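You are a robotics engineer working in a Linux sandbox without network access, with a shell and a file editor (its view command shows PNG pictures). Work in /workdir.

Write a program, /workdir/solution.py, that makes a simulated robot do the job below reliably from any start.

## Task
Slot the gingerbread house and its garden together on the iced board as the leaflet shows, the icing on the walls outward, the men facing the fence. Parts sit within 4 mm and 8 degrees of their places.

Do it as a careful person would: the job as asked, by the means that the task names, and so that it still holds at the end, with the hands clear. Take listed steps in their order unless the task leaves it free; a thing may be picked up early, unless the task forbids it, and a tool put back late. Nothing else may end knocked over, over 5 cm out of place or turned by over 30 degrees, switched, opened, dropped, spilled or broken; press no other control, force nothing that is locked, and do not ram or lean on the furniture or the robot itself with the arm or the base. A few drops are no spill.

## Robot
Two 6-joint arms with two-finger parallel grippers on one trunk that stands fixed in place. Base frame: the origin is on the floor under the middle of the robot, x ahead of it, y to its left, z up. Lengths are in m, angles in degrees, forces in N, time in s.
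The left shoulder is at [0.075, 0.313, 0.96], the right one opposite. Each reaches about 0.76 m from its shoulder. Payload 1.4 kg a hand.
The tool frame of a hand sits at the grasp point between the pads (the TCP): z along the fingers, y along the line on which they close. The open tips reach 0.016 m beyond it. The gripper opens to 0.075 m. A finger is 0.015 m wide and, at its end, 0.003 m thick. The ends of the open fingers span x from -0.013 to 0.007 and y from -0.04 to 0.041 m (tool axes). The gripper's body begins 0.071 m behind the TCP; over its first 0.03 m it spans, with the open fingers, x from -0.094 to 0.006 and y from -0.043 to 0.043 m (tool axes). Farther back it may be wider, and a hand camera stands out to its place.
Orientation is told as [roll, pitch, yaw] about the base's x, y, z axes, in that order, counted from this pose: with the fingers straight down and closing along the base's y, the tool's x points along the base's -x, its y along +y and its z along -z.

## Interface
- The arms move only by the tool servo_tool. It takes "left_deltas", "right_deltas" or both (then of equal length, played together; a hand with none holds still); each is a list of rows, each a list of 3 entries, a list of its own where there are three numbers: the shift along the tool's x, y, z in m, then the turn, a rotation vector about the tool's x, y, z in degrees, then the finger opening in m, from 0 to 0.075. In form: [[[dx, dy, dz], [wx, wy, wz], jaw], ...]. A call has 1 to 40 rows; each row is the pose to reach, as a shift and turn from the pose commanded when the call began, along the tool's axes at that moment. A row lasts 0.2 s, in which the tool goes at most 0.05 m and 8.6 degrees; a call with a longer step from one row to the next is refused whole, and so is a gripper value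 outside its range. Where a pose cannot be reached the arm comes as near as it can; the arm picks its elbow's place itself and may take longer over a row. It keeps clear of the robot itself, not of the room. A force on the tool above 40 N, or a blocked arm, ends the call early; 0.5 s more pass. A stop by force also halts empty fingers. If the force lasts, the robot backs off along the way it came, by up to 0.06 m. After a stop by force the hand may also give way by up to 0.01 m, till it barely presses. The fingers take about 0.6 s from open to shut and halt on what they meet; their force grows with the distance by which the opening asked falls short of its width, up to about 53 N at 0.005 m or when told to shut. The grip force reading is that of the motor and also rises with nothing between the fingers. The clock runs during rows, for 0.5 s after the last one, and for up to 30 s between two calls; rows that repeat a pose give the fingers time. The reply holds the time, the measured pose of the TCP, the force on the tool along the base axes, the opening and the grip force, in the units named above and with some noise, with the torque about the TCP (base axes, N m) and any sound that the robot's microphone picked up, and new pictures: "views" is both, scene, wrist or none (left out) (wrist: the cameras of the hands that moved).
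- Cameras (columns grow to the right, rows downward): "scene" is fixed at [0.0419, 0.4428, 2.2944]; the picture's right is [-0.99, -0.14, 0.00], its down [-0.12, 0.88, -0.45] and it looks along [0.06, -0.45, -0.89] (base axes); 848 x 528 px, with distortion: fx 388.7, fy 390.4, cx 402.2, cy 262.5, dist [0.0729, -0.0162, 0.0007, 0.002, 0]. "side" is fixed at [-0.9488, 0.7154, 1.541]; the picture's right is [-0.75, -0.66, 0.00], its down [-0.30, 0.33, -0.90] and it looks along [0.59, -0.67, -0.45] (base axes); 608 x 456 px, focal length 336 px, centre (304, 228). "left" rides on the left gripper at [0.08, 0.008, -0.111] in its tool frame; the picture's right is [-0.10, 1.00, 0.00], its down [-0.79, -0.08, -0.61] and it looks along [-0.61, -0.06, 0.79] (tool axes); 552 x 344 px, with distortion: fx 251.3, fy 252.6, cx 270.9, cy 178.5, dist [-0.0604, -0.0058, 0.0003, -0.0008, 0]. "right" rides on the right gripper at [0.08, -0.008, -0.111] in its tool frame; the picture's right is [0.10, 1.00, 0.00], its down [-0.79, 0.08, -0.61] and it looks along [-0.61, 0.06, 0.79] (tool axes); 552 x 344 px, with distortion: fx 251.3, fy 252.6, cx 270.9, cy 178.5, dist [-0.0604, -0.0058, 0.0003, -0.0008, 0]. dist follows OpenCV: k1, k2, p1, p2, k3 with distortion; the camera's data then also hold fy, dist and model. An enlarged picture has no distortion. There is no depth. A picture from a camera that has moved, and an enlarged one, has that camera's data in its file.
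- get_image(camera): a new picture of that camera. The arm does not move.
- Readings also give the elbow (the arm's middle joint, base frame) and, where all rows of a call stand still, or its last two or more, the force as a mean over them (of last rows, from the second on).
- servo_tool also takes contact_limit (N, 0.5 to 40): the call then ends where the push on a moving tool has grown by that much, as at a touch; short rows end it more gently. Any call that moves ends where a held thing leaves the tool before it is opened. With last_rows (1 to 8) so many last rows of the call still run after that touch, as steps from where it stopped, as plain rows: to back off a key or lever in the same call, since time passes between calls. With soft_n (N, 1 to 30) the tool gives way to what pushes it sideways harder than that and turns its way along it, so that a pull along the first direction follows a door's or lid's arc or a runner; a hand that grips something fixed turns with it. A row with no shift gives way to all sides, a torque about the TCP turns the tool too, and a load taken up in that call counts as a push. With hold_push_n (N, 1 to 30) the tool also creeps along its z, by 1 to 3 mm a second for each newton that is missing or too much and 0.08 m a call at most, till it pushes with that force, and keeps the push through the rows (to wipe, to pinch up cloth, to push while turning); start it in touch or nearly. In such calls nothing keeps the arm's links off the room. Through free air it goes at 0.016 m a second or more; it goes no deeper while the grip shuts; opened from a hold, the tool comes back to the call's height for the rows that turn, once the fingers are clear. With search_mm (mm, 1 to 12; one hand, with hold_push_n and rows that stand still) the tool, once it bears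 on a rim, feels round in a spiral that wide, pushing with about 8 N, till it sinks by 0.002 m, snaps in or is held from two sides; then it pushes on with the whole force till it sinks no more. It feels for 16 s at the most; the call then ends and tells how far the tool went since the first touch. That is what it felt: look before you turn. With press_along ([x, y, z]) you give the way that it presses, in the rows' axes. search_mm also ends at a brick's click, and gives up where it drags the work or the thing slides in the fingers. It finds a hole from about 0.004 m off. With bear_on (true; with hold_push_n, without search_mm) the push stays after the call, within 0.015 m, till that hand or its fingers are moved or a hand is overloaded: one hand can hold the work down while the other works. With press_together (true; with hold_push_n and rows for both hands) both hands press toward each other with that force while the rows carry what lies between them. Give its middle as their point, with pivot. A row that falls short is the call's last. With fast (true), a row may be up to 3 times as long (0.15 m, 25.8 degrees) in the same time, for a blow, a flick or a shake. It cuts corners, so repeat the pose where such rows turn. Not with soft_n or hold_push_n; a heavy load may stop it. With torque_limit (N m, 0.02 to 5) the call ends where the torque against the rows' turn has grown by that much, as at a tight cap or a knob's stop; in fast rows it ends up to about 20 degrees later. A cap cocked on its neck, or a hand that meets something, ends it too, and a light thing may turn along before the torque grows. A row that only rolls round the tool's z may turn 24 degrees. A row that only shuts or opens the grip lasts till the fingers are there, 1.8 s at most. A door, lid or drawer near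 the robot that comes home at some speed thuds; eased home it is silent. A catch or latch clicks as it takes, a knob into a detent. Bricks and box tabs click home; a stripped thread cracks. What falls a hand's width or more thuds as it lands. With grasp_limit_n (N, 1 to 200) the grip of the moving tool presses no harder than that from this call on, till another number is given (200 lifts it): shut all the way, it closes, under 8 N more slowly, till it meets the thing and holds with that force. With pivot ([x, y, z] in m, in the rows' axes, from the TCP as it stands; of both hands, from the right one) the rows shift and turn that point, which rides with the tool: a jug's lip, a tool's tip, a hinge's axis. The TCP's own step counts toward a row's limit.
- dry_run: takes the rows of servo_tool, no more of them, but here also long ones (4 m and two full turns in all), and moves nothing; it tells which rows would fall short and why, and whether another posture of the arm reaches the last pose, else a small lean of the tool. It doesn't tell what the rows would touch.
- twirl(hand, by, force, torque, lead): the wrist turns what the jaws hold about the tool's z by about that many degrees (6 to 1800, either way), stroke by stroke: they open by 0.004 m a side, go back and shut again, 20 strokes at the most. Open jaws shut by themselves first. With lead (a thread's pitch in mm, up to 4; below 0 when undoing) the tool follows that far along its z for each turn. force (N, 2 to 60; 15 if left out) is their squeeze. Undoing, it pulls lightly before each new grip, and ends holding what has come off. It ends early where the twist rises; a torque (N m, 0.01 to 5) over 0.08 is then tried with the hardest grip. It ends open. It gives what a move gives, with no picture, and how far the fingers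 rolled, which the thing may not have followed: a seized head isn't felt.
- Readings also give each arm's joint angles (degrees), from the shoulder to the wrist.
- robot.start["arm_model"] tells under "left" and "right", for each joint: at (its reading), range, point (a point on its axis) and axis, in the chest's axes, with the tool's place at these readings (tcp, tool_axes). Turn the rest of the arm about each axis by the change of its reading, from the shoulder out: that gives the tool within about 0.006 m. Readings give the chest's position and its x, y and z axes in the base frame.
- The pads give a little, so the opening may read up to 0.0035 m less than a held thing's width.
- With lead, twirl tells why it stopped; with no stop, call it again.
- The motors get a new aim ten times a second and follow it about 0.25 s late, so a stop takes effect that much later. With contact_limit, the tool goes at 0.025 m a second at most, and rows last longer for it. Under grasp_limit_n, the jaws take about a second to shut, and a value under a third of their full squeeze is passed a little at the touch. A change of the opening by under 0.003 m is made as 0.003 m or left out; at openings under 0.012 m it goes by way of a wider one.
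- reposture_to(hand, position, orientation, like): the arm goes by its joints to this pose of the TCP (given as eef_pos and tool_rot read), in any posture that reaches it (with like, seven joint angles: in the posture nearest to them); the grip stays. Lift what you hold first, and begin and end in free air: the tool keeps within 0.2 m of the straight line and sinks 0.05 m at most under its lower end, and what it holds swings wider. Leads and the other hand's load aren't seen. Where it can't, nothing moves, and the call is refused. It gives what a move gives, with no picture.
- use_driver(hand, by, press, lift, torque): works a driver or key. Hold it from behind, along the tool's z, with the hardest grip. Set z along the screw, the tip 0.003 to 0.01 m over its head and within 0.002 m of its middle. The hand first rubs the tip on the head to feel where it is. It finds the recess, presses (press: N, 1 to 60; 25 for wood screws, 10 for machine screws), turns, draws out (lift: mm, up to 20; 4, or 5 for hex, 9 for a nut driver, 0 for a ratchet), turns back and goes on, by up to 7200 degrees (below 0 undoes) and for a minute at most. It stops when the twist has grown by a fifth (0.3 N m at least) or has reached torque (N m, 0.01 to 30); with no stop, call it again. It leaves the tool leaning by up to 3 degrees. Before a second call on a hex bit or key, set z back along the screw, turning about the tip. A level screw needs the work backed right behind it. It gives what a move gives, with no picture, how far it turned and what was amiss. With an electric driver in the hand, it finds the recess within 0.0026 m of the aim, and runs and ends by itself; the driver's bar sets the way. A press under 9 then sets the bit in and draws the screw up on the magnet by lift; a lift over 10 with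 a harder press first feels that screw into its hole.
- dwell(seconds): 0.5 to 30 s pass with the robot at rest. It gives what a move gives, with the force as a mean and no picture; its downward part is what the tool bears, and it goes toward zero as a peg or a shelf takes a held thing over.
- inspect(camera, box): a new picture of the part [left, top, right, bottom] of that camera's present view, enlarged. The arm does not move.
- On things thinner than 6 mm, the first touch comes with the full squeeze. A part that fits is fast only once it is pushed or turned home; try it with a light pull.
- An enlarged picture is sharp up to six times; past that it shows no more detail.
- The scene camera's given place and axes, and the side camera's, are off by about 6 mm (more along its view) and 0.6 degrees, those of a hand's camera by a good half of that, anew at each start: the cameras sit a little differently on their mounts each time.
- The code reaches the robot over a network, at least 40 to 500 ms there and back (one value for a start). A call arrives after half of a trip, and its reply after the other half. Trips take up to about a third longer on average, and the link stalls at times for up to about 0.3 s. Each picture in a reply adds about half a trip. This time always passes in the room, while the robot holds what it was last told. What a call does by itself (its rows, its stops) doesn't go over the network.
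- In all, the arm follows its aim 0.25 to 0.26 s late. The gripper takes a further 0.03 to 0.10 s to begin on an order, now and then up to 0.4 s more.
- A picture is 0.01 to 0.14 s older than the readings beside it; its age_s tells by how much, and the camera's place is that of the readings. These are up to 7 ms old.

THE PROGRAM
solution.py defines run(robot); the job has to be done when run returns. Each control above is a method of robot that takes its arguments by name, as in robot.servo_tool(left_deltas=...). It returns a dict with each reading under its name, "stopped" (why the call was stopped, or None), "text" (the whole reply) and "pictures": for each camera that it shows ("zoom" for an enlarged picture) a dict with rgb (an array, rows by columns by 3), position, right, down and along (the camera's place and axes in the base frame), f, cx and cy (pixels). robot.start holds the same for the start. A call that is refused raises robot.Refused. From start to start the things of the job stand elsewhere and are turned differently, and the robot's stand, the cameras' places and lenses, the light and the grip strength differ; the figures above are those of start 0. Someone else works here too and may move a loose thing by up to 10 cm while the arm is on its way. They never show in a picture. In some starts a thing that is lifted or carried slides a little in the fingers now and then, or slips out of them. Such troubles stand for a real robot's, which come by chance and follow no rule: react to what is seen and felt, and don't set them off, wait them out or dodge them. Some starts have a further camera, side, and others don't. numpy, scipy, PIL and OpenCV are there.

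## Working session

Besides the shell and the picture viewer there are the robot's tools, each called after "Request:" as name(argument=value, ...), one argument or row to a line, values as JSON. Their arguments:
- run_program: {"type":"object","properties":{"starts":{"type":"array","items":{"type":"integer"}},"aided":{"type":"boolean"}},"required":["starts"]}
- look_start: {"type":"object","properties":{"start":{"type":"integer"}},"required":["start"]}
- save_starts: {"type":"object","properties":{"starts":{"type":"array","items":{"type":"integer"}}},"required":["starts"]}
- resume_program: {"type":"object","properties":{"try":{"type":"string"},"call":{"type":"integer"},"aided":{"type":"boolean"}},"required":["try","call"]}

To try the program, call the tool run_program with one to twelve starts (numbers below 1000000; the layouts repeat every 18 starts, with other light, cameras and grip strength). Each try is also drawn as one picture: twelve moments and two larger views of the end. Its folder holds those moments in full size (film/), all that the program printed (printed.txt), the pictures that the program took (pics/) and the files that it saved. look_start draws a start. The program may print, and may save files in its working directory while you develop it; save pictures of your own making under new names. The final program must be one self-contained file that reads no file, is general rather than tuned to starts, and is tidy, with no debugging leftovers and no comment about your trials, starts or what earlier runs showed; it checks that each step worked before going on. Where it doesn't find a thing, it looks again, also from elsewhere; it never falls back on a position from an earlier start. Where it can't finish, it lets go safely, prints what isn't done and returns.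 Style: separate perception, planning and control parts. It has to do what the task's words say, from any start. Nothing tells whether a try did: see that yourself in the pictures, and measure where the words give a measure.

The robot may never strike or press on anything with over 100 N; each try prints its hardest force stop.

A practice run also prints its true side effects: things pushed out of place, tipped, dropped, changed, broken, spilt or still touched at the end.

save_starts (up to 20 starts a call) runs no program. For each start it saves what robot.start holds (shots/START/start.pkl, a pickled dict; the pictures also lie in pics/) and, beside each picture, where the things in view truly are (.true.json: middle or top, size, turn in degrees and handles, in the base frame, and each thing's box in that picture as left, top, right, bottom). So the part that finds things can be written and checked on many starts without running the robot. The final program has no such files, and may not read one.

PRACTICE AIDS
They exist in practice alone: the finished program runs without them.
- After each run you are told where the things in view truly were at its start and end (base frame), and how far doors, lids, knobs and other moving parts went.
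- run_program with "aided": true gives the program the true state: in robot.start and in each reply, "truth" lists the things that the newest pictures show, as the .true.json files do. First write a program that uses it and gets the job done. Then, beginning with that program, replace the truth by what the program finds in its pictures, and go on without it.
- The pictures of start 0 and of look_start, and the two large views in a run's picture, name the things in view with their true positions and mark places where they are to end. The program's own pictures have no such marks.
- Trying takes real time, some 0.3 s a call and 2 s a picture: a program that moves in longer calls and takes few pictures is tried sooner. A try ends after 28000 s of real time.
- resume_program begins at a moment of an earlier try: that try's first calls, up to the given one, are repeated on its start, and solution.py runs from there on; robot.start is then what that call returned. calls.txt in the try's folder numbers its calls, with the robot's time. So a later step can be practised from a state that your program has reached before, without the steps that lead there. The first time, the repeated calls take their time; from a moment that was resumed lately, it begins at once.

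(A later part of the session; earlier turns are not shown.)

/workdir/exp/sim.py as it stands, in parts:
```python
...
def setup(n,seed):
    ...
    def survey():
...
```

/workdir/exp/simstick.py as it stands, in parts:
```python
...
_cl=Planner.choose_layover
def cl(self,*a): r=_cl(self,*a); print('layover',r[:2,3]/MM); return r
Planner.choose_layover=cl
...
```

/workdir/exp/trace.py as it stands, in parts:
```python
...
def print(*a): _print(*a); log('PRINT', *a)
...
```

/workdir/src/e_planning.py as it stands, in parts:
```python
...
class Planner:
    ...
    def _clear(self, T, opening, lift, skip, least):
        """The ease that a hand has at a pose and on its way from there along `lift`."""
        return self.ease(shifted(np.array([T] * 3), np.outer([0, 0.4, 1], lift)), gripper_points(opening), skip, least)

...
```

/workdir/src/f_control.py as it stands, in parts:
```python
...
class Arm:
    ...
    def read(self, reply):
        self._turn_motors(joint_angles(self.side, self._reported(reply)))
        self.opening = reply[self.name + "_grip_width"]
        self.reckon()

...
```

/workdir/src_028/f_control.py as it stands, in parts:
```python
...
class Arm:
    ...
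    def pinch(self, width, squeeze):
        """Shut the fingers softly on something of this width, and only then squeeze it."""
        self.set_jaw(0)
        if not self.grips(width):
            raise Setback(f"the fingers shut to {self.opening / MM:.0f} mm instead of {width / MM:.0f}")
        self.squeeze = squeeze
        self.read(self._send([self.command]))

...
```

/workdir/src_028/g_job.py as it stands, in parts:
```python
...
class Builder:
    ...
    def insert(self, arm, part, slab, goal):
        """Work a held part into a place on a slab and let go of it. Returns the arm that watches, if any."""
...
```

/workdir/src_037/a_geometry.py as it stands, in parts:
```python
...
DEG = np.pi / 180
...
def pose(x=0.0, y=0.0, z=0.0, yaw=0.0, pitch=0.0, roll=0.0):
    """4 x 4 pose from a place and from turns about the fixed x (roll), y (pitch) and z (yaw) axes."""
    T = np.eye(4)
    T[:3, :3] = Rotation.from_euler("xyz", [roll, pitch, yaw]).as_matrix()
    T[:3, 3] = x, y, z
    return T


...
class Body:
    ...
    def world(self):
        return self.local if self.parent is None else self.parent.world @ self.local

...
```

```bash
cd /workdir && sed -i "s/print('layover',r\[:2,3\]\/MM)/print('layover',r if r is None else r[:2,3]\/MM)/" exp/simstick.py && (OMP_NUM_THREADS=1 timeout 550 python -u exp/sim.py 2,3,5,7,8,13,16,17 1 > /tmp/s1.txt 2>&1 & OMP_NUM_THREADS=1 timeout 550 python -u exp/simstick.py 0 30 > /tmp/s2.txt 2>&1; wait); cut -c1-230 /tmp/s1.txt; cut -c1-200 /tmp/s2.txt
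```

```text
layout 2
  ridge stick    score -10 lean 10 open 36 h ['l:std', 'l:std'] room 2 marg 13 miss 0 face 89 vis 82 slants 1 smarg 14 sroom -3 rel 21 42s
  board          h ['l(-40,40)t0 6/6'] room 19 marg 12 miss 0 43s
layout 3
  ridge stick    score 1 lean 20 open 36 room 14 marg 9 miss 0 face 87 vis 84 slants 1 smarg 22 sroom -3 rel 21 4s
  board          h ['r(40,40)t-15 9/9'] room 27 marg 19 miss 0 5s
  ridge stick    score -4 lean 15 open 36 room 15 marg 8 miss 0 slants 1 smarg 17 sroom 5 face 86 vis 89 rel 21 1s
layout 5
  ridge stick    score 8 lean 10 open 36 room 21 marg 5 miss 0 face 87 vis 84 slants 1 smarg 34 sroom -3 rel 36 6s
  board          h ['l(-40,40)t-30 9/9'] room 33 marg 18 miss 0 6s
layout 7
  ridge stick    score 7 lean 15 open 36 room 14 marg 15 miss 0 face 87 vis 85 slants 1 smarg 28 sroom -3 rel 36 5s
  board          h ['l(-40,40)t-30 11/11'] room 28 marg 15 miss 0 5s
  ridge stick    score -6 lean 15 open 36 room 15 marg 12 miss 0 slants 1 smarg 16 sroom 5 face 86 vis 89 rel 21 2s
  tall tree      score 8 lean 20 open 31 room 18 marg 2 miss 0 slants 1 smarg 19 sroom 33 face 86 vis 89 rel 16 2s
layout 8
  right rack     h ['r(-5,-115)t0 7/7'] room 11 marg 9 miss 0 0s
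  left rack      h ['l(5,-115)t0 9/9'] room 11 marg 15 miss 0 0s
  ridge stick    score 7 lean 10 open 36 room 21 marg 13 miss 0 face 69 vis 67 slants 1 smarg 16 sroom -3 rel 36 4s
  board          h ['l(-70,-68)t-7 15/15'] room 35 marg 14 miss 0 4s
  left rack      h ['l(5,-88)t0 9/9'] room 40 marg 13 miss 0 0s
  right rack     h ['r(-5,-88)t0 7/7'] room 40 marg 14 miss 0 0s
layout 13
  ridge stick    score 10 lean 0 open 28 room 21 marg 9 miss 0 face 69 vis 75 slants 1 smarg 42 sroom -3 rel 36 2s
  right rack     h ['r(-5,-115)t-15 9/9'] room 26 marg 21 miss 0 2s
  left rack      h ['l(5,-115)t0 10/10'] room 11 marg 12 miss 0 0s
  board          h ['l(0,40)t-45 18/18'] room 24 marg 22 miss 0 0s
  window gable   score 13 lean 5 open 31 room 18 marg 2 miss 0 face 88 vis 90 slants 1 smarg 29 sroom 24 rel 31 1s
  tall tree      score 10 lean 10 open 31 room 18 marg 2 miss 0 slants 1 smarg 18 sroom 33 face 85 vis 89 rel 31 2s
  left rack      h ['l(5,-88)t0 9/9'] room 40 marg 11 miss 0 0s
  right rack     h ['r(-5,-88)t22 9/9'] room 40 marg 11 miss 0 0s
layout 16
  right rack     h ['r(-5,-115)t0 4/4'] room 11 marg 12 miss 0 0s
  ridge stick    score 7 lean 15 open 36 room 21 marg 12 miss 0 face 77 vis 63 slants 1 smarg 21 sroom -3 rel 36 2s
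  board          h ['l(-40,40)t-7 9/9'] room 35 marg 13 miss 0 2s
  ridge stick    score -20 lean 20 open 36 room 23 marg 2 miss 7 slants 1 smarg 8 sroom 5 face 89 vis 82 rel 21 1s
  right rack     h ['r(-5,-88)t0 2/2'] room 40 marg 12 miss 0 0s
layout 17
  right rack     h ['r(-5,-115)t0 6/6'] room 12 marg 10 miss 0 0s
  left rack      h ['l(5,-115)t0 6/6'] room 11 marg 18 miss 0 0s
  ridge stick    score 7 lean 15 open 36 room 21 marg 14 miss 0 face 87 vis 85 slants 1 smarg 21 sroom -3 rel 36 8s
  board          h ['l(-70,-68)t0 14/14'] room 36 marg 18 miss 0 8s
  ridge stick    score 0 lean 15 open 36 room 21 marg 10 miss 0 slants 1 smarg 15 sroom 5 face 86 vis 84 rel 21 1s
  left rack      h ['l(5,-88)t0 6/6'] room 40 marg 24 miss 0 0s
  right rack     h ['r(-5,-88)t0 6/6'] room 40 marg 20 miss 0 0s
0 L0 [ 410.1 -260.5] right rack OK 8s 
1 L1 [ 266.1 -297.4] right rack OK 3s 
2 L2 [ 278.7 -141.8] None OK 27s 1x layover [ -30. -160.]
3 L3 [ 203.4 -327.3] None OK 29s 1x layover [ -30. -160.]
4 L4 [ 333.2 -134.9] None OK 9s 
5 L5 [ 205.1 -279.9] None OK 27s 1x layover [ -30. -160.]
6 L6 [ 274.3 -172.1] None OK 9s 
7 L7 [ 229.8 -172.3] None OK 6s 
8 L8 [348.5 -71. ] None OK 11s 
9 L9 [ 204.9 -134.1] None FAILED 12s 9x clearing None; 9x ridge stick: no grip reaches it
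10 L10 [ 195.  -103.5] None OK 18s 1x layover None
11 L11 [ 278.5 -125.3] None OK 6s 
12 L12 [ 241.6 -302.3] right rack OK 3s 
13 L13 [ 314.1 -236.9] None OK 8s 
14 L14 [ 355.1 -286.2] right rack OK 5s 
15 L15 [ 312.2 -118.5] None OK 10s 
16 L16 [197.5 -71.8] None FAILED 2s 6x clearing None; 6x ridge stick: no grip reaches it
17 L17 [ 265.  -115.9] None OK 6s 
18 L0 [ 496.6 -184.1] right rack OK 6s 
19 L1 [ 197.5 -384.1] None OK 31s 1x layover [ -30. -160.]
20 L2 [ 282.5 -245.9] right rack OK 7s 
21 L3 [ 430.3 -213.1] right rack OK 10s 
22 L4 [272.6 -78.5] None OK 13s 
23 L5 [ 207.6 -261.4] None OK 25s 1x layover [ -30. -160.]
24 L6 [ 282.7 -340.2] None OK 12s 
25 L7 [ 193.5 -399.4] None FAILED 4s 1x clearing ('right rack', array([25.,  0.])); 6x ridge stick: no grip reaches it; 5x clearing None
26 L8 [326.  -89.2] None OK 9s 
27 L9 [ 406.  -373.6] right rack OK 9s 
28 L10 [357.7 -95.3] None OK 23s 1x layover [ -30. -160.]
29 L11 [ 253. -235.] None OK 11s 
```

```bash
cd /workdir && ls && wc -l src/*.py && diff -r src src_037 | head -200
```

```text
S.pkl
dev.py
ed.py
exp
exp.sh
explib.py
feas.py
kin.py
lib.py
pic.py
pics
runs
sh.py
shots
solution.py
src
src_021
src_022
src_027
src_028
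src_029
src_030
src_033
src_034
src_035
src_037
start0
v
   229 src/a_geometry.py
   331 src/b_kit.py
   145 src/b_robot.py
   372 src/c_perception.py
   444 src/d_world.py
   462 src/e_planning.py
   373 src/f_control.py
   548 src/g_job.py
  2904 total
diff -r src/b_kit.py src_037/b_kit.py
184,185c184,185
<     it has tipped in its slot, and upright: how far it may be left leaning. ridge: the axis along which it shifts when
<     the gables under it have tipped. stances: the roll and pitch at which it may lie about, the flat one first.
---
>     it has tipped in its slot. ridge: the axis along which it shifts when the gables under it have tipped.
>     stances: the roll and pitch at which it may lie about, first the one at which it lies flat.
190,191c190
<                  leans=(6, 12), upright=6, ridge=None,
<                  stances=((90, 0), (0, 0), (22, 0), (45, 0), (68, 0), (108, 0), (0, 90))):
---
>                  leans=(6, 12), ridge=None, stances=((90, 0), (0, 0), (22, 0), (45, 0), (68, 0), (108, 0), (0, 90))):
196c195
<         self.play, self.leans, self.upright, self.presses = spread(*play), np.array(leans) * DEG, upright * DEG, presses
---
>         self.play, self.leans, self.presses = spread(*play), np.array(leans) * DEG, presses
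264c263,264
<         return np.linalg.norm(shift) < 0.003 and np.linalg.norm(turn) < 6 * DEG and abs(turn[0]) < self.kind.upright
---
>         upright = (abs(turn[0]) < self.kind.leans / 2).all()
>         return np.linalg.norm(shift) < 0.003 and np.linalg.norm(turn) < 5 * DEG and upright
272c272
<                EDGES_FIRST, leans=(3.5, 7.5, 11.5), upright=1.75) for shape in (DOOR_GABLE, WINDOW_GABLE)),
---
>                EDGES_FIRST, leans=(3.5, 7.5, 11.5)) for shape in (DOOR_GABLE, WINDOW_GABLE)),
275c275
<              play=((0.8, 0.6, 0.6), (1.2, 0.6, 0.6)), upright=3),
---
>              play=((0.8, 0.6, 0.6), (1.2, 0.6, 0.6))),
288c288
<              corners_first(13), either_way, upright=3),
---
>              corners_first(13), either_way),
292c292
<              play=((0.8, 0.8, 0.5), (1.5, 1.5, 2)), upright=3),
---
>              play=((0.8, 0.8, 0.5), (1.5, 1.5, 2))),
313,315c313
<     door = Part("door", kinds[DOOR], "left", (70, -115, foot), placed(19, -17, foot, 90))
<     roofs = [Part("left roof", kinds[ROOF], "left", (0, -190, 0, 0), placed(0, 40, 0, 180) @ slope, gables,
<                   [*walls, door])]
---
>     roofs = [Part("left roof", kinds[ROOF], "left", (0, -190, 0, 0), placed(0, 40, 0, 180) @ slope, gables, walls)]
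321c319
<         door,
---
>         Part("door", kinds[DOOR], "left", (70, -115, foot), placed(19, -17, foot, 90)),
diff -r src/e_planning.py src_037/e_planning.py
96c96
<             limits.append(([part, *part.rests_on, self.world.cradle, *self.world.slabs], 0.0045))
---
>             limits.append(([part, *part.rests_on, self.world.cradle, *self.world.slabs], (1 - leeway) * MM))
223,224c223,224
<         """A place on the arm's rack where it can lay the held part down, to take it again for one of the goals,
<         or None. The longer the search lasts, the less it asks for."""
---
>         """A place on the arm's rack where it can lay the held part down, to take it again for one of the goals.
>         The longer the search lasts, the less it asks for."""
236c236,238
<         return best and best[1]
---
>         if best is None:
>             raise Setback("there is no place to take a new grip on it")
>         return best[1]
diff -r src/f_control.py src_037/f_control.py
364c364
<     def set_straight(self, past):
---
>     def set_straight(self):
366c366
<         have play, go a little past that: by so much at the most."""
---
>         have play, go a little past that."""
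370c370
<         self.aim = -unit(off) * min(np.linalg.norm(off) / 4, past)
---
>         self.aim = -off / max(4, np.linalg.norm(off) / 0.002)
diff -r src/g_job.py src_037/g_job.py
9,10d8
< # How far a part that leans is at first pushed past the upright.
< OVERSHOOT = 0.002
21,22c19
<         self.parked, self.nudges = set(), {}
<         self.attempts, self.setbacks = collections.Counter(), collections.Counter()
---
>         self.parked, self.attempts, self.setbacks = set(), collections.Counter(), collections.Counter()
315c312
<                 self.lay_over(arm, slab.world @ places)
---
>                 self.lay(part, world.racks[arm.name], planner.choose_layover(arm, slab.world @ places))
370c367
<     def let_go(self, seating, past=OVERSHOOT):
---
>     def let_go(self, seating):
373c370
<         seating.set_straight(past)
---
>         seating.set_straight()
376c373
<             seating.set_straight(past)
---
>             seating.set_straight()
388,395d384
<     def lay_over(self, arm, goals):
<         """Lay the held part down to take it again: where that gives a grip for one of the goals, or else anywhere."""
<         place = self.planner.choose_layover(arm, goals)
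<         if place is None:
<             self.put_down(arm)
<         else:
<             self.lay(arm.load, self.world.racks[arm.name], place)
< 
442,444c431,432
<         """Bring a part that leans or has shifted in its seat back there. A biscuit is just nudged, not pinched:
<         farther than last time if it has fallen back since, and less far if it has tipped over to the other side."""
<         board, seat, shift = self.world.board, part.seat, part.misplacement()[0]
---
>         """Bring a part that leans or has shifted in its seat back there. A biscuit is just nudged, not pinched."""
>         board, seat = self.world.board, part.seat
446,449c434
<         before, past = self.nudges.get(part, (0 * shift, OVERSHOOT))
<         past = np.clip(past + np.sign(shift @ before) * MM, 0, 0.005)
<         self.nudges[part] = shift, past
<         self.let_go(Seating(self.world.holder(part), part, board, seat), past)
---
>         self.let_go(Seating(self.world.holder(part), part, board, seat))
493c478
<         if self.examine(part) < (LIKELY if part.lies else DOUBTFUL):
---
>         if self.examine(part) < DOUBTFUL:
```

```bash
cd /workdir && sed -n 1,130p src/e_planning.py && cat exp/sim.py | head -80
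```

```text
# ======================================================================================
# Planning
# ======================================================================================

# The room that a travelling hand keeps, and how much farther than usual it backs off from the other hand.
TRAVEL_ROOM, PASSING = 0.025, 0.03
MEETING_TURN = 60 * DEG
BERTHS = {GRIPPER: 0.04, TRUNK.shape: 0.012}
# The arms reach every slot of a rack at this x or nearer, and of the board when it lies about like this.
# Racks that are closer in than this y make room for it, but by no more than their leeway.
RACK_X, RACK_Y, RACK_LEEWAY = 0.5, {"left": 0.29, "right": -0.33}, 0.038
BOARD_X, BOARD_Y, BOARD_YAW = 0.368, -0.05, -72 * DEG

# An arm's hold on a part: `pose` is that of the tool in the part's frame, `opening` that of the fingers before it.
Grip = collections.namedtuple("Grip", "score arm pinch pose opening")
# The same for a slab, with the width between the fingers and the number of stages through which the arm can take it.
Handle = collections.namedtuple("Handle", "score arm pose width opening count key")


def best_first(scores, work_out):
    """The best of some options, each of which scores at most so much. `work_out(number)` gives an option as a tuple
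    that begins with its true score, or None if it will not do."""
    best = None
    for number in np.argsort(-scores):
        if scores[number] <= (best[0] if best else -np.inf):
            break
        best = highest([best, work_out(number)])
    return best


def farther(way, by):
    return way + by * unit(way)


def sway(points):
    """By how much more a tilt of the hand swings points on it than it does the finger tips."""
    return np.clip(1 - points[:, 2] / 0.025, 1, 4)


class Planner:
    """Chooses grips, viewpoints and routes that the arms can reach and that keep clear of everything."""

    def __init__(self, world):
        self.world, self.random = world, np.random.default_rng(0)
        self.hands, self.failed_handles = [arm.tool for arm in world.arms.values()], collections.Counter()

    def room(self, points, skip=(), more=()):
        """How far each point is from the nearest thing, the table or the back of the work area; 4 cm at most."""
        world, flat = self.world, points.reshape(-1, 3)
        height = flat[:, 2] - world.table
        room = np.minimum(height - world.unseen, world.back + height / 4 - flat[:, 0]).clip(max=0.04)
        for body in [*world.scene(), world.cradle, TRUNK, *more]:
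            if body not in skip:
                local, (low, high) = apply(inverse(body.world), flat), body.shape.box
                outside, berth = np.maximum(low - local, local - high), BERTHS.get(body.shape, 0)
                near = np.flatnonzero((outside < room[:, None] + berth).all(1))
                if len(near):
                    distance = outside[near].max(1) if isinstance(body, Slab) else body.shape.distance(local[near])
                    room[near] = np.minimum(room[near], distance - berth)
        return room.reshape(points.shape[:-1])

    def ease(self, poses, points, skip, least=0.0):
        """The least room, beyond `least`, that points on the tool have at these poses, for how much they sway."""
        return ((self.room(apply(poses, points), [*skip, *self.hands]) - least) / sway(points)).min()

    def _clear(self, T, opening, lift, skip, least):
        """The ease that a hand has at a pose and on its way from there along `lift`."""
        return self.ease(shifted(np.array([T] * 3), np.outer([0, 0.4, 1], lift)), gripper_points(opening), skip, least)

    @staticmethod
    def _reach(arm, poses, lift):
        """The arm's margin at poses of the tool and on its way from them along `lift`."""
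        return np.minimum(arm.margin(arm.solve(poses)), arm.margin(arm.solve(shifted(poses, lift))))

    def free_arms(self, first):
        return sorted((arm for arm in self.world.arms.values() if arm.load is None), key=lambda arm: arm.name != first)

    # ---- taking a part and putting it in ----

    def _placing(self, arm, part, grips, goals, least):
        """For each goal and each grip, what it costs to get the part there; infinite where the margin is too small."""
        places = goals[:, None] @ grips
        margin = self._reach(arm, places, goals[0, :3, 2] * part.kind.rise)
        travel = np.abs(arm.solve(places) - arm.solve(part.world @ grips)).sum(-1)
        upright = goals[:, None, :3, 2] @ goals[0, :3, 2]
        return np.where(margin > least, np.maximum(16 - margin, 0) + 0.5 * travel + 30 * (1 - upright), np.inf)

    def choose_goal(self, arm, part, grip, goals, leeway=0):
        """Of the goals for a part in this grip, the best that the arm reaches: (score, number), or None."""
        pinch, rise = part.kind.pinch, goals[0, :3, 2] * part.kind.rise
        scores = -self._placing(arm, part, grip[None], goals, 2 - leeway)[:, 0]
        limits = [([part], pinch.room - 2 * leeway * MM)]
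        if pinch.room < 0:
            limits.append(([part, *part.rests_on, self.world.cradle, *self.world.slabs], 0.0045))

        def work_out(number):
            room = min(self._clear(goals[number] @ grip, opening, rise, *limit) for limit in limits
                       for opening in (pinch.openings[-1], pinch.width)[:1 if pinch.thin else 2])
            return (scores[number] - 1200 * max(0.005 - room, 0), number) if room > 0 else None
        return best_first(scores, work_out)

    def can_place(self, arm, part, goals):
        """Whether an arm could put a part at one of the goals, if it had the right grip on it."""
        grips = part.kind.pinch.grips
        costs = self._placing(arm, part, grips, goals, 1).min(0)
        return any(self.choose_goal(arm, part, grips[k], goals, 1) for k in np.argsort(costs) if costs[k] < np.inf)

    def widest(self, part, pinch, T, least):
        """The widest opening with which the fingers have room at a pose and on their way to it, or None."""
        lift = part.world[:3, :3] @ pinch.clear
        if self._clear(T, pinch.width, lift, [part], least) > 0:
            return next((each for each in pinch.openings if self._clear(T, each, lift, [part], least) > 0), None)

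    def choose_grip(self, arm, part, pinch, sequel, costs=0):
        """The best grip of a pinch for taking a part, or None. `sequel(pose)` tells what a grip costs later on, as a
        tuple that begins with a score of -costs at most, or None if the grip leads nowhere."""
        picks = part.world @ pinch.grips
        margin = np.minimum(arm.margin(arm.solve(picks)), self._reach(arm, picks, part.world[:3, :3] @ pinch.clear) + 3)
        scores = np.where((margin > 2) & (picks[:, 2, 2] < 0.2), np.minimum(margin, 16) - pinch.costs, -np.inf)

        def work_out(number):
            opening = self.widest(part, pinch, picks[number], pinch.room)
            later = opening and sequel(pinch.grips[number])
            return later and Grip(scores[number] + later[0], arm, pinch, pinch.grips[number], opening)
        return best_first(scores - costs, work_out)

    def placing_grip(self, arm, part, goals, leeway=0):
        pinch = part.kind.pinch
"offline planning harness: perfect perception, exact motion"
import sys,os; sys.path.insert(0,'/workdir'); os.chdir('/workdir')
from lib import *
import time
np.set_printoptions(precision=1,suppress=True,linewidth=200)
def layout(n):
    T={}
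    for f in glob.glob(f'shots/{n}/pics/*.true.json'):
        d=json.load(open(f)); d=d if isinstance(d,list) else d.get('things',d)
        for t in d: T[(t['name'],tuple(t['centre']))]=t
    return lambda nm:[t for (k,_),t in sorted(T.items(),key=lambda kv:-kv[0][1][1]) if k==nm]
V=int(os.environ.get('V',0)); S={}
def note(k,v,f=min): S['cur'][k]=f(S['cur'].get(k,v),v)
def follow(self,path,free=False):
    P=S['B'].planner; pts=P.hand_points(self); T=tool_pose(self.side,np.array(path))
    skip=[self.tool,self.load]+([] if S['travel'] else S['B'].world.slabs+[p for p in S['B'].world.parts if p is S.get('part') or self.load is not None])
    r=P.room(apply(T,pts),skip).min()*1e3
    if S['travel']: note('room',r)
    note('marg',joint_margin(np.array(path)-self.offsets).min()); S['rows']+=len(path)+3
    self.motors=path[-1]-self.offsets; self.opening=self.jaw if self.jaw else self.opening; self.reckon(); return np.zeros(6)
Arm.follow=follow
def set_jaw(self,o,s=0): self.jaw=min(o,WIDE_OPEN); self.opening=self.jaw
Arm.set_jaw=set_jaw
def shut(self,w,s=0): self.jaw=0; self.opening=w
Arm.shut=shut
_line=Arm.line
def line(self,*g,**k):
    r=_line(self,*g,**k); note('miss',np.linalg.norm(gap(g[-1],self.tool.world)[:3])*1e3,max); return r
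Arm.line=line
def work_home(self): self.arm.line(self.tool(0)); return True
Seating.work_home=work_home
_move=Builder.move
def move(self,arm,j):
    arm.back_out(); S['travel']=True
    try: _move(self,arm,j)
    finally: S['travel']=False
Builder.move=move
for nm in('locate','align','track','refit_held','confirm'): setattr(Eyes,nm,lambda *a,**k:True)
Eyes.picture=lambda s,arm:s.latest[arm]
Arm.rest=Eyes.examine=Eyes.refit_seated=Eyes.refit_loose=lambda *a,**k:True
_g=Builder.grasp
def grasp(self,part,r,*a):
    S['part']=part
    if r:
        k=part.kind; c=S['cur']; c['score']=r.score; c['lean']=np.arccos(min(1,-r.pose[:3,2]@r.pinch.way))/DEG; c['open']=r.opening/MM
        if r.arm.name!=part.hand or r.pinch is not k.pinch: c.setdefault('h',[]).append(r.arm.name[0]+':'+pname(k,r.pinch))
    return _g(self,part,r,*a)
Builder.grasp=grasp
def pname(k,p): return 'std' if p is k.pinch else ('edge%d' if p.dip else 'face%d')%k.pinches.index(p)
_cm=Planner.choose_meeting
def cm(self,g,goals):
    t0=time.process_time(); T,r=_cm(self,g,goals); t=r.arm
    S['cur'].setdefault('h',[]).append('>%s:%s m%.0f/%.0f e%.0f %.0fs'%(t.name[0],pname(g.load.kind,r.pinch),g.margin(g.solve(T@inverse(g.held))),t.margin(t.solve(T@r.pose)),1e3*self._between_hands(inverse(g.held),g.pinch,r.pose,r.pinch),time.process_time()-t0)); return T,r
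Planner.choose_meeting=cm
_wd=Planner.widest
_lg=Builder.let_go
def lg(self,st):
    _lg(self,st); S['cur']['rel']=st.arm.jaw/MM
Builder.let_go=lg
_ch=Planner.choose_handle
def ch(self,slab,st):
    r=_ch(self,slab,st); S['cur'].setdefault('h',[]).append('%s(%.0f,%.0f)t%.0f %d/%d'%(r[1].name[0],*r[2][:2,3]*1e3,np.arcsin(r[2][2,0])/DEG,r[5],len(st))); return r
Planner.choose_handle=ch
_cs=Planner.choose_slant
def cs(self,st,att):
    r=_cs(self,st,att); S['cur']['slants']=len({id(_cs(self,st,k)) for k in range(8)}); T=st.slanted(r,st.part.kind.entry)
    S['cur']['smarg']=st.arm.margin(st.arm.solve(T)); S['cur']['sroom']=self.room(apply(T,self.hand_points(st.arm)),[st.part,st.slab,*self.hands,*st.part.rests_on]).min()*1e3; return r
Planner.choose_slant=cs
_w=Builder.watch
def watch(self,arm,later):
    w=_w(self,arm,later); part=arm.load
    if w is None: S['cur']['NOWATCH']=1; return w
    eye=w.camera.world[:3,3]; pts=apply(part.world,part.shape.sparse); lens=self.eyes.latest[w]
    S['cur']['face']=abs(unit(pts.mean(0)-eye)@arm.tool.world[:3,1])*100
    sc=[b for b in self.world.scene() if b is not part and b is not w.tool]
    S['cur']['vis']=(lens.shows(lens.project(pts))&~hidden(eye,pts,sc)).mean()*100
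    return w
Builder.watch=watch
_rt=Planner.route
def rt(self,arm,goal):
```

```bash
cd /workdir && sed -n 80,140p exp/sim.py; sed -n 266,331p src/b_kit.py; cat lib.py | head -30
```

```text
def rt(self,arm,goal):
    try: return _rt(self,arm,goal)
    except Setback:
        import traceback; print('ROUTE',arm.name,arm.joints/DEG,goal/DEG,[f.name for f in traceback.extract_stack()[-6:-2]]); raise
Planner.route=rt
def sfind(self,part):
    if part.local is not None and getattr(part,'laid',0):
        c=part.middle; part.parent=None; part.local=pose(*c[:2],self.world.floor(c),1.)@part.kind.resting[min(1,len(part.kind.resting)-1)]; part.hang_on(self.world.support(c)); part.laid=0
    part.found=True
Builder.find=sfind
_pd=Builder.put_down
def pd(self,arm):
    p=arm.load; _pd(self,arm); p.laid=1; S['cur'].setdefault('h',[]).append('PUT %s %s'%(p.name,p.middle[:2]/MM))
Builder.put_down=pd
_p=Builder.persist
def persist(self,what,step,tries):
    old=S['cur']; S['cur']=c={}; t=time.process_time(); r=_p(self,what,step,S.get('tries',1)); S['cur']=old
    bad=not r or c.get('room',9)<3 or c.get('marg',9)<2.9 or c.get('miss',0)>2 or 'NOWATCH' in c or c.get('vis',99)<40 or c.get('score',9)<3 or c.get('smarg',9)<3 or c.get('sroom',9)<1
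    if c and(V or bad or 'h' in c): print('  %-13s'%what,'' if r else 'FAILED',' '.join('%s %s'%(k,v if k=='h' else '%.0f'%v) for k,v in c.items()),'%.0fs'%(time.process_time()-t))
    if not r:
        for p in self.world.parts:
            if p.name==what: p.parent,p.local,p.seat=self.world.board,p.goal,p.goal; p.found=p.checked=True; [setattr(a,'load',None) for a in self.arms.values()]
    return True
Builder.persist=persist
STICKS={2:(.213,-.066,50),3:(.27,-.05,100),5:(.28,-.05,80),7:(.29,-.05,120),8:(.37,0,90),16:(.28,.05,70),17:(.34,-.05,100)}
def setup(n,seed):
    class R: start=pickle.load(open(f'shots/{n}/start.pkl','rb'))
    B=S['B']=Builder(R()); W=B.world; g=layout(n); rnd=np.random.default_rng(seed*100+n); S.update(cur={},travel=False,rows=0)
    def survey():
        for arm in B.arms.values():
            arm.offsets=rnd.normal(0,2.5*DEG,6)*(seed>0); arm.reckon(); p=B.eyes.latest[arm]=Picture(R.start['pictures'][arm.name],arm.camera); p.block(arm.tool,0.075)
        for slab,nm in zip(W.slabs,('iced cake board','door gable','window gable')):
            t=g(nm)[0]; slab.local=pose(*t['centre'][:2],W.table+slab.height,t['yaw']*DEG)
            for b in W.group(slab): b.found=True
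        for p,t in zip(W.parts[5:7],g('gingerbread roof')):
            p.local=pose(*t['centre'][:2],t['centre'][2]-.0115,t['yaw']*DEG,t['tilt']*DEG); p.found=True; p.hang_on(W.support(p.world[:3,3]))
        p=W.parts[7]; p.found=True
        if n in STICKS: p.local=pose(*STICKS[n][:2],W.table+.006,STICKS[n][2]*DEG)
        else: p.parent=W.racks['right']; p.local=placed(-111.5,-179,8,126) if n==13 else p.home if n not in(4,6,12) else placed(-60,-87,6,10)
        W.note_extent()
    B.survey=survey; B.first_look=lambda:None; return B
if __name__=='__main__':
    seed=int(sys.argv[2]) if len(sys.argv)>2 else 0
    for n in (range(18) if sys.argv[1]=='all' else map(int,sys.argv[1].split(','))):
        print('layout',n,flush=True); B=setup(n,seed); B.build(); B.tidy_up()

def kit_kinds():
    """Each kind of part, by its shape."""
    either_way, any_way, (x_axis, y_axis, _) = (0, 180), range(0, 360, 15), np.eye(3)
    kinds = [
        *(Kind(shape, Pinch(shape, [(0, 113)]), by_edges(shape, 71.6, (0, 60), (0, 72), spares=(3.4,)),
               EDGES_FIRST, leans=(3.5, 7.5, 11.5), upright=1.75) for shape in (DOOR_GABLE, WINDOW_GABLE)),
        Kind(WALL, Pinch(WALL, [(0, 66), (-12, 66), (12, 66)]), by_edges(WALL, 63.6, (0, 18), (0, 10), spares=(4.5,)),
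             [Slant((90, 0, 1, 0))], rise=94, entry=44, pecks=((1.8, 0), (-1.8, 0)),
             play=((0.8, 0.6, 0.6), (1.2, 0.6, 0.6)), upright=3),
        Kind(DOOR, Pinch(DOOR, [(0, 52), (-5, 52), (5, 52), (-9, 50), (9, 50)]),
             by_edges(DOOR, 25, (0, 36), (0, 12)) + by_edges(DOOR, 57, (0, 28.5), across=90),
             corners_first(11.5), either_way),
        Kind(ROOF, Pinch(ROOF, [(KNOB, 23)], 20, 13, headings=any_way, tilt=40, slip=((4, 0.7, 4), (2, 4, 3))),
             rise=24, entry=10, pegged=True, joint=(ROOF_HOLE, 0, 8), play=((1.2, 2.5, 0.8), (0.7, 1.2, 0.8)),
             leans=(), ridge=y_axis, stances=((0, 0), (22, 0), (-22, 0), (0, 22), (0, -22))),
        Kind(RIDGE_STICK,
             Pinch(RIDGE_STICK, [(x, 0) for x in (0, -18, 18, -37, 37, -44, 44)], 12, tilt=40, room=-2.5, tips=5),
             turns=either_way, rolls=(0, -10, 10, -20, 20), rise=20, entry=4, joint=(0, 0, 0),
             play=((3, 1, 1), (0, 1, 1)), leans=(), ridge=x_axis, stances=((0, 0), (0, 16))),
        Kind(SHORT_TREE, Pinch(SHORT_TREE, [(0, 48), (-17, 42), (17, 42)]),
             by_edges(SHORT_TREE, 56, (0, 21)) + by_edges(SHORT_TREE, 28, (0, 8)) + by_edges(SHORT_TREE, 45.6, (0, 43)),
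             corners_first(13), either_way, upright=3),
        Kind(TALL_TREE, Pinch(TALL_TREE, [(0, 76)]),
             by_edges(TALL_TREE, 56, (0, 9)) + by_edges(TALL_TREE, 45.6, (0, 31)) + by_edges(TALL_TREE, 34, (0, 55)),
             turns=either_way, rise=66, entry=56, pecks=((1.6, 1.6), (-1.6, -1.6), (1.6, -1.6), (-1.6, 1.6)),
             play=((0.8, 0.8, 0.5), (1.5, 1.5, 2)), upright=3),
        Kind(MAN, Pinch(MAN, [(0, 68)]),
             by_edges(MAN, 49.4, (0, 48.2)) + by_edges(MAN, 32, (0, 9)) + by_edges(MAN, 23.6, (0, 66)),
             corners_first(15)),
        Kind(FENCE, Pinch(FENCE, [(0, 35)]),
             by_edges(FENCE, 46, (-9.5, 23), (9.5, 23), (-28.5, 23), (28.5, 23), across=90), EDGES_FIRST, either_way),
        Kind(POST, Pinch(POST, [(0, 52)], 12, 24, headings=any_way, tilt=30),
             by_edges(POST, 12, (0, 14), (0, 30), (0, 46), tips=6),
             [Slant((heading, 6, 3, 14)) for heading in range(0, 360, 45)], any_way, pecks=((0, 1.5), (0, -1.5)),
             play=((0.5, 0.5, 1), (2.5, 2.5, 0)), leans=(), presses=(5, 8, 11, 14))]
    return {kind.shape: kind for kind in kinds}


def kit_parts():
    """All parts, in the order in which the leaflet puts them together."""
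    kinds, foot = kit_kinds(), -SLOT_DEPTH
    slope = placed(0, 0, APEX + foot) @ pose(pitch=ROOF_PITCH) @ placed(24.5 - ROOF_HOLE, 0)
    gables = [Part("door gable", kinds[DOOR_GABLE], "left", (0, 0, foot), placed(0, 4, foot)),
              Part("window gable", kinds[WINDOW_GABLE], "right", (0, 0, foot), placed(0, 76, foot, 180))]
    walls = [Part("left wall", kinds[WALL], "left", (0, -60, foot), placed(-40, 40, 0, -90), gables),
             Part("right wall", kinds[WALL], "right", (0, -60, foot), placed(40, 40, 0, 90), gables)]
    door = Part("door", kinds[DOOR], "left", (70, -115, foot), placed(19, -17, foot, 90))
    roofs = [Part("left roof", kinds[ROOF], "left", (0, -190, 0, 0), placed(0, 40, 0, 180) @ slope, gables,
                  [*walls, door])]
    roofs += [Part("right roof", kinds[ROOF], "right", (0, -190, 0, 0), placed(0, 40) @ slope, roofs[:1])]
    trunk = Part("short tree", kinds[SHORT_TREE], "left", (115, 0, foot), placed(-108, 35, foot))
    return [
        *gables,
        *walls,
        door,
        *roofs,
        Part("ridge stick", kinds[RIDGE_STICK], "right", (115, -195, 6, 90), placed(0, 40, APEX + foot + 7, 90), roofs),
        trunk,
        Part("tall tree", kinds[TALL_TREE], "right", (115, 0, foot), placed(-108, 35, 0, 90), [trunk]),
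        Part("left man", kinds[MAN], "left", (115, -60, foot), placed(-70, -45, foot)),
        Part("right man", kinds[MAN], "right", (115, -60, foot), placed(108, 20, foot)),
        Part("left fence", kinds[FENCE], "left", (-15, -115, foot), placed(-88, -90, foot)),
        Part("right fence", kinds[FENCE], "right", (-15, -115, foot), placed(88, -90, foot)),
        Part("left post", kinds[POST], "left", (135, -115, foot), placed(-28, -90, foot)),
        Part("right post", kinds[POST], "right", (135, -115, foot), placed(28, -90, foot))]
import glob,json,pickle
for _f in sorted(glob.glob('/workdir/src/[a-y]_*.py')): exec(compile(open(_f).read(),_f,'exec'))
np.set_printoptions(precision=4,suppress=True,linewidth=170)
def loadpic(base):
    p=json.load(open(base+'.json')); p['rgb']=cv2.imread(base+'.png')[:,:,::-1].copy(); return p
def mk(base):
    d=loadpic(base); return Picture(d,Body('cam',None,Picture.reported_pose(d)))
def draw(pic,contours,k=2):
    im=cv2.resize(np.clip(pic.rgb,0,255).astype('u1'),None,fx=k,fy=k,interpolation=cv2.INTER_CUBIC)
    im[cv2.resize(pic.blocked,None,fx=k,fy=k,interpolation=0)>0,2]=110
    for c in contours:
        if c.picture is not pic or not len(c.points): continue
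        for p,m,s,cr in zip(c.pixels(),c.misfit(),c.strength,c.crease):
            col=((0,200,255) if cr else (0,255,0)) if s>0.1 and abs(m)<1.2 else (255,0,255)
            cv2.circle(im,(int((p[0]*k-.5)*16),int((p[1]*k-.5)*16)),16,col,-1,cv2.LINE_AA,4)
    return im
def wr(n,im): cv2.imwrite(n,np.ascontiguousarray(im[:,:,::-1]))
def sheet(ims,cols,size=(552,344),name='/workdir/v/a.png'):
    ims=[cv2.resize(i,size,interpolation=cv2.INTER_AREA) for i in ims]
    while len(ims)%cols: ims.append(ims[0]*0)
    wr(name,np.vstack([np.hstack(ims[r:r+cols]) for r in range(0,len(ims),cols)]))
def edge_table(contours,prism,cap=None):
    "mean outward offset (mm) of found edges per polygon side"
    acc={}
    for c in contours:
        if not len(c.points): continue
        L=c.points@prism.axes.T; m=c.misfit(); T=c.body.world
        for i,(p,l) in enumerate(zip(c.points,L)):
            if c.strength[i]<0.3 or c.crease[i] or min(abs(l[2]-prism.low),abs(l[2]-prism.high))>1e-6: continue
            rel=l[:2]-prism.starts; sh=np.clip((rel*prism.sides).sum(1)/(prism.sides**2).sum(1),0,1); d=np.linalg.norm(rel-sh[:,None]*prism.sides,axis=1); j=d.argmin()
```

```bash
cd /workdir && cat > /tmp/g1.py <<'E'
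import sys; sys.path.insert(0,'/workdir/exp'); sys.path.insert(0,'/workdir')
exec(open('/workdir/exp/sim.py').read().split("if __name__")[0])
B=setup(16,0); B.survey(); W=B.world; P=B.planner
W.board.local=pose(0.368,-0.05,W.table+W.board.height,-72*DEG)
for p in W.parts[:7]: p.parent,p.local,p.seat=W.board,p.goal,p.goal; p.found=True
st=W.parts[7]; G=W.board.world@st.goal; pinch=st.kind.pinch; rise=G[:3,2]*st.kind.rise
print(len(pinch.grips), pinch.openings, pinch.width)
skipA=[st,*st.rests_on,W.cradle,*W.slabs]
rows=[]
for k,g in enumerate(pinch.grips):
    a=min(P._clear(G@g,o,rise,skipA,0.0) for o in (pinch.openings[-1],pinch.width))
    b=min(P._clear(G@g,o,rise,skipA+W.parts[:4],0.0) for o in (pinch.openings[-1],pinch.width))
    c=min(P._clear(G@g,o,rise,[st],pinch.room) for o in (pinch.openings[-1],pinch.width))
    a2=min(P._clear(G@g,o,rise,skipA,0.0045) for o in (pinch.openings[-1],pinch.width))
    rows.append((g[0,3]*1e3,np.degrees(np.arccos(-g[2,2])),a*1e3,a2*1e3,b*1e3,c*1e3))
rows=np.array(rows); print(rows[::max(1,len(rows)//40)].round(1))
E
OMP_NUM_THREADS=1 timeout 300 python -u /tmp/g1.py
```

```text
238 [0. 0. 0.] 0.012
[[ -7.1  40.   10.    8.9  10.    0.9]
 [ -2.8  15.   10.    8.9  10.    0.9]
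 [  1.9  10.   10.    8.9  10.    0.9]
 [  6.3  35.    7.4   4.2  10.    0.9]
 [  4.6  25.   10.    8.9  10.    0.9]
 [  0.    0.   10.    8.9  10.    0.9]
 [ -4.6  25.   10.    7.7  10.    0.9]
 [-24.3  35.   10.    8.1  10.    0.9]
 [-19.9  10.   10.    6.   10.    0.9]
 [-15.2  15.   10.    6.5  10.    0.9]
 [-10.9  40.    4.5   2.1  10.    0.9]
 [-14.2  20.   10.    5.9  10.    0.9]
 [-19.    5.    8.    3.5  10.    0.9]
 [-23.5  30.    8.3   3.8  10.    0.9]
 [ 12.5  30.   10.    7.7  10.    0.9]
 [ 17.    5.    8.2   3.7  10.    0.9]
 [ 21.8  20.    9.1   4.6  10.    0.9]
 [ 25.1  40.   10.    8.2  10.    0.9]
 [ 20.8  15.   10.    6.5  10.    0.9]
 [ 16.1  10.   10.    5.9  10.    0.9]
 [ 11.7  35.    6.6   4.2  10.    0.9]
 [-41.6  25.    5.5   1.   10.    0.9]
 [-37.    0.    5.4   0.9  10.    0.9]
 [-32.4  25.    5.6   1.1  10.    0.9]
 [-30.7  35.    5.4   0.9  10.    0.9]
 [-35.1  10.    5.5   1.   10.    0.9]
 [-39.8  15.    6.4   1.9  10.    0.9]
 [-44.1  40.    5.5   1.   10.    0.9]
 [ 33.2  20.    5.4   0.9  10.    0.9]
 [ 38.    5.    5.8   1.3  10.    0.9]
 [ 42.5  30.    6.1   1.6  10.    0.9]
 [ 42.5  30.    5.4   0.9  10.    0.9]
 [ 38.    5.    5.7   1.2  10.    0.9]
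 [ 33.2  20.    5.8   1.3  10.    0.9]
 [-51.1  40.    8.2   3.7  10.    0.9]
 [-46.8  15.    7.4   2.9  10.    0.9]
 [-42.1  10.    5.4   0.9  10.    0.9]
 [-37.7  35.    5.4   0.9  10.    0.9]
 [-39.4  25.    5.4   0.9  10.    0.9]
 [-44.    0.    5.4   0.9  10.    0.9]
 [-48.6  25.    8.8   4.3  10.    0.9]
 [ 37.7  35.    5.8   1.3  10.    0.9]
 [ 42.1  10.    5.4   0.9  10.    0.9]
 [ 46.8  15.    7.7   3.2  10.    0.9]
 [ 51.1  40.    9.    4.5  10.    0.9]
 [ 47.8  20.    7.8   3.3  10.    0.9]
 [ 43.    5.    5.4   0.9  10.    0.9]
 [ 38.5  30.    5.4   0.9  10.    0.9]]
```

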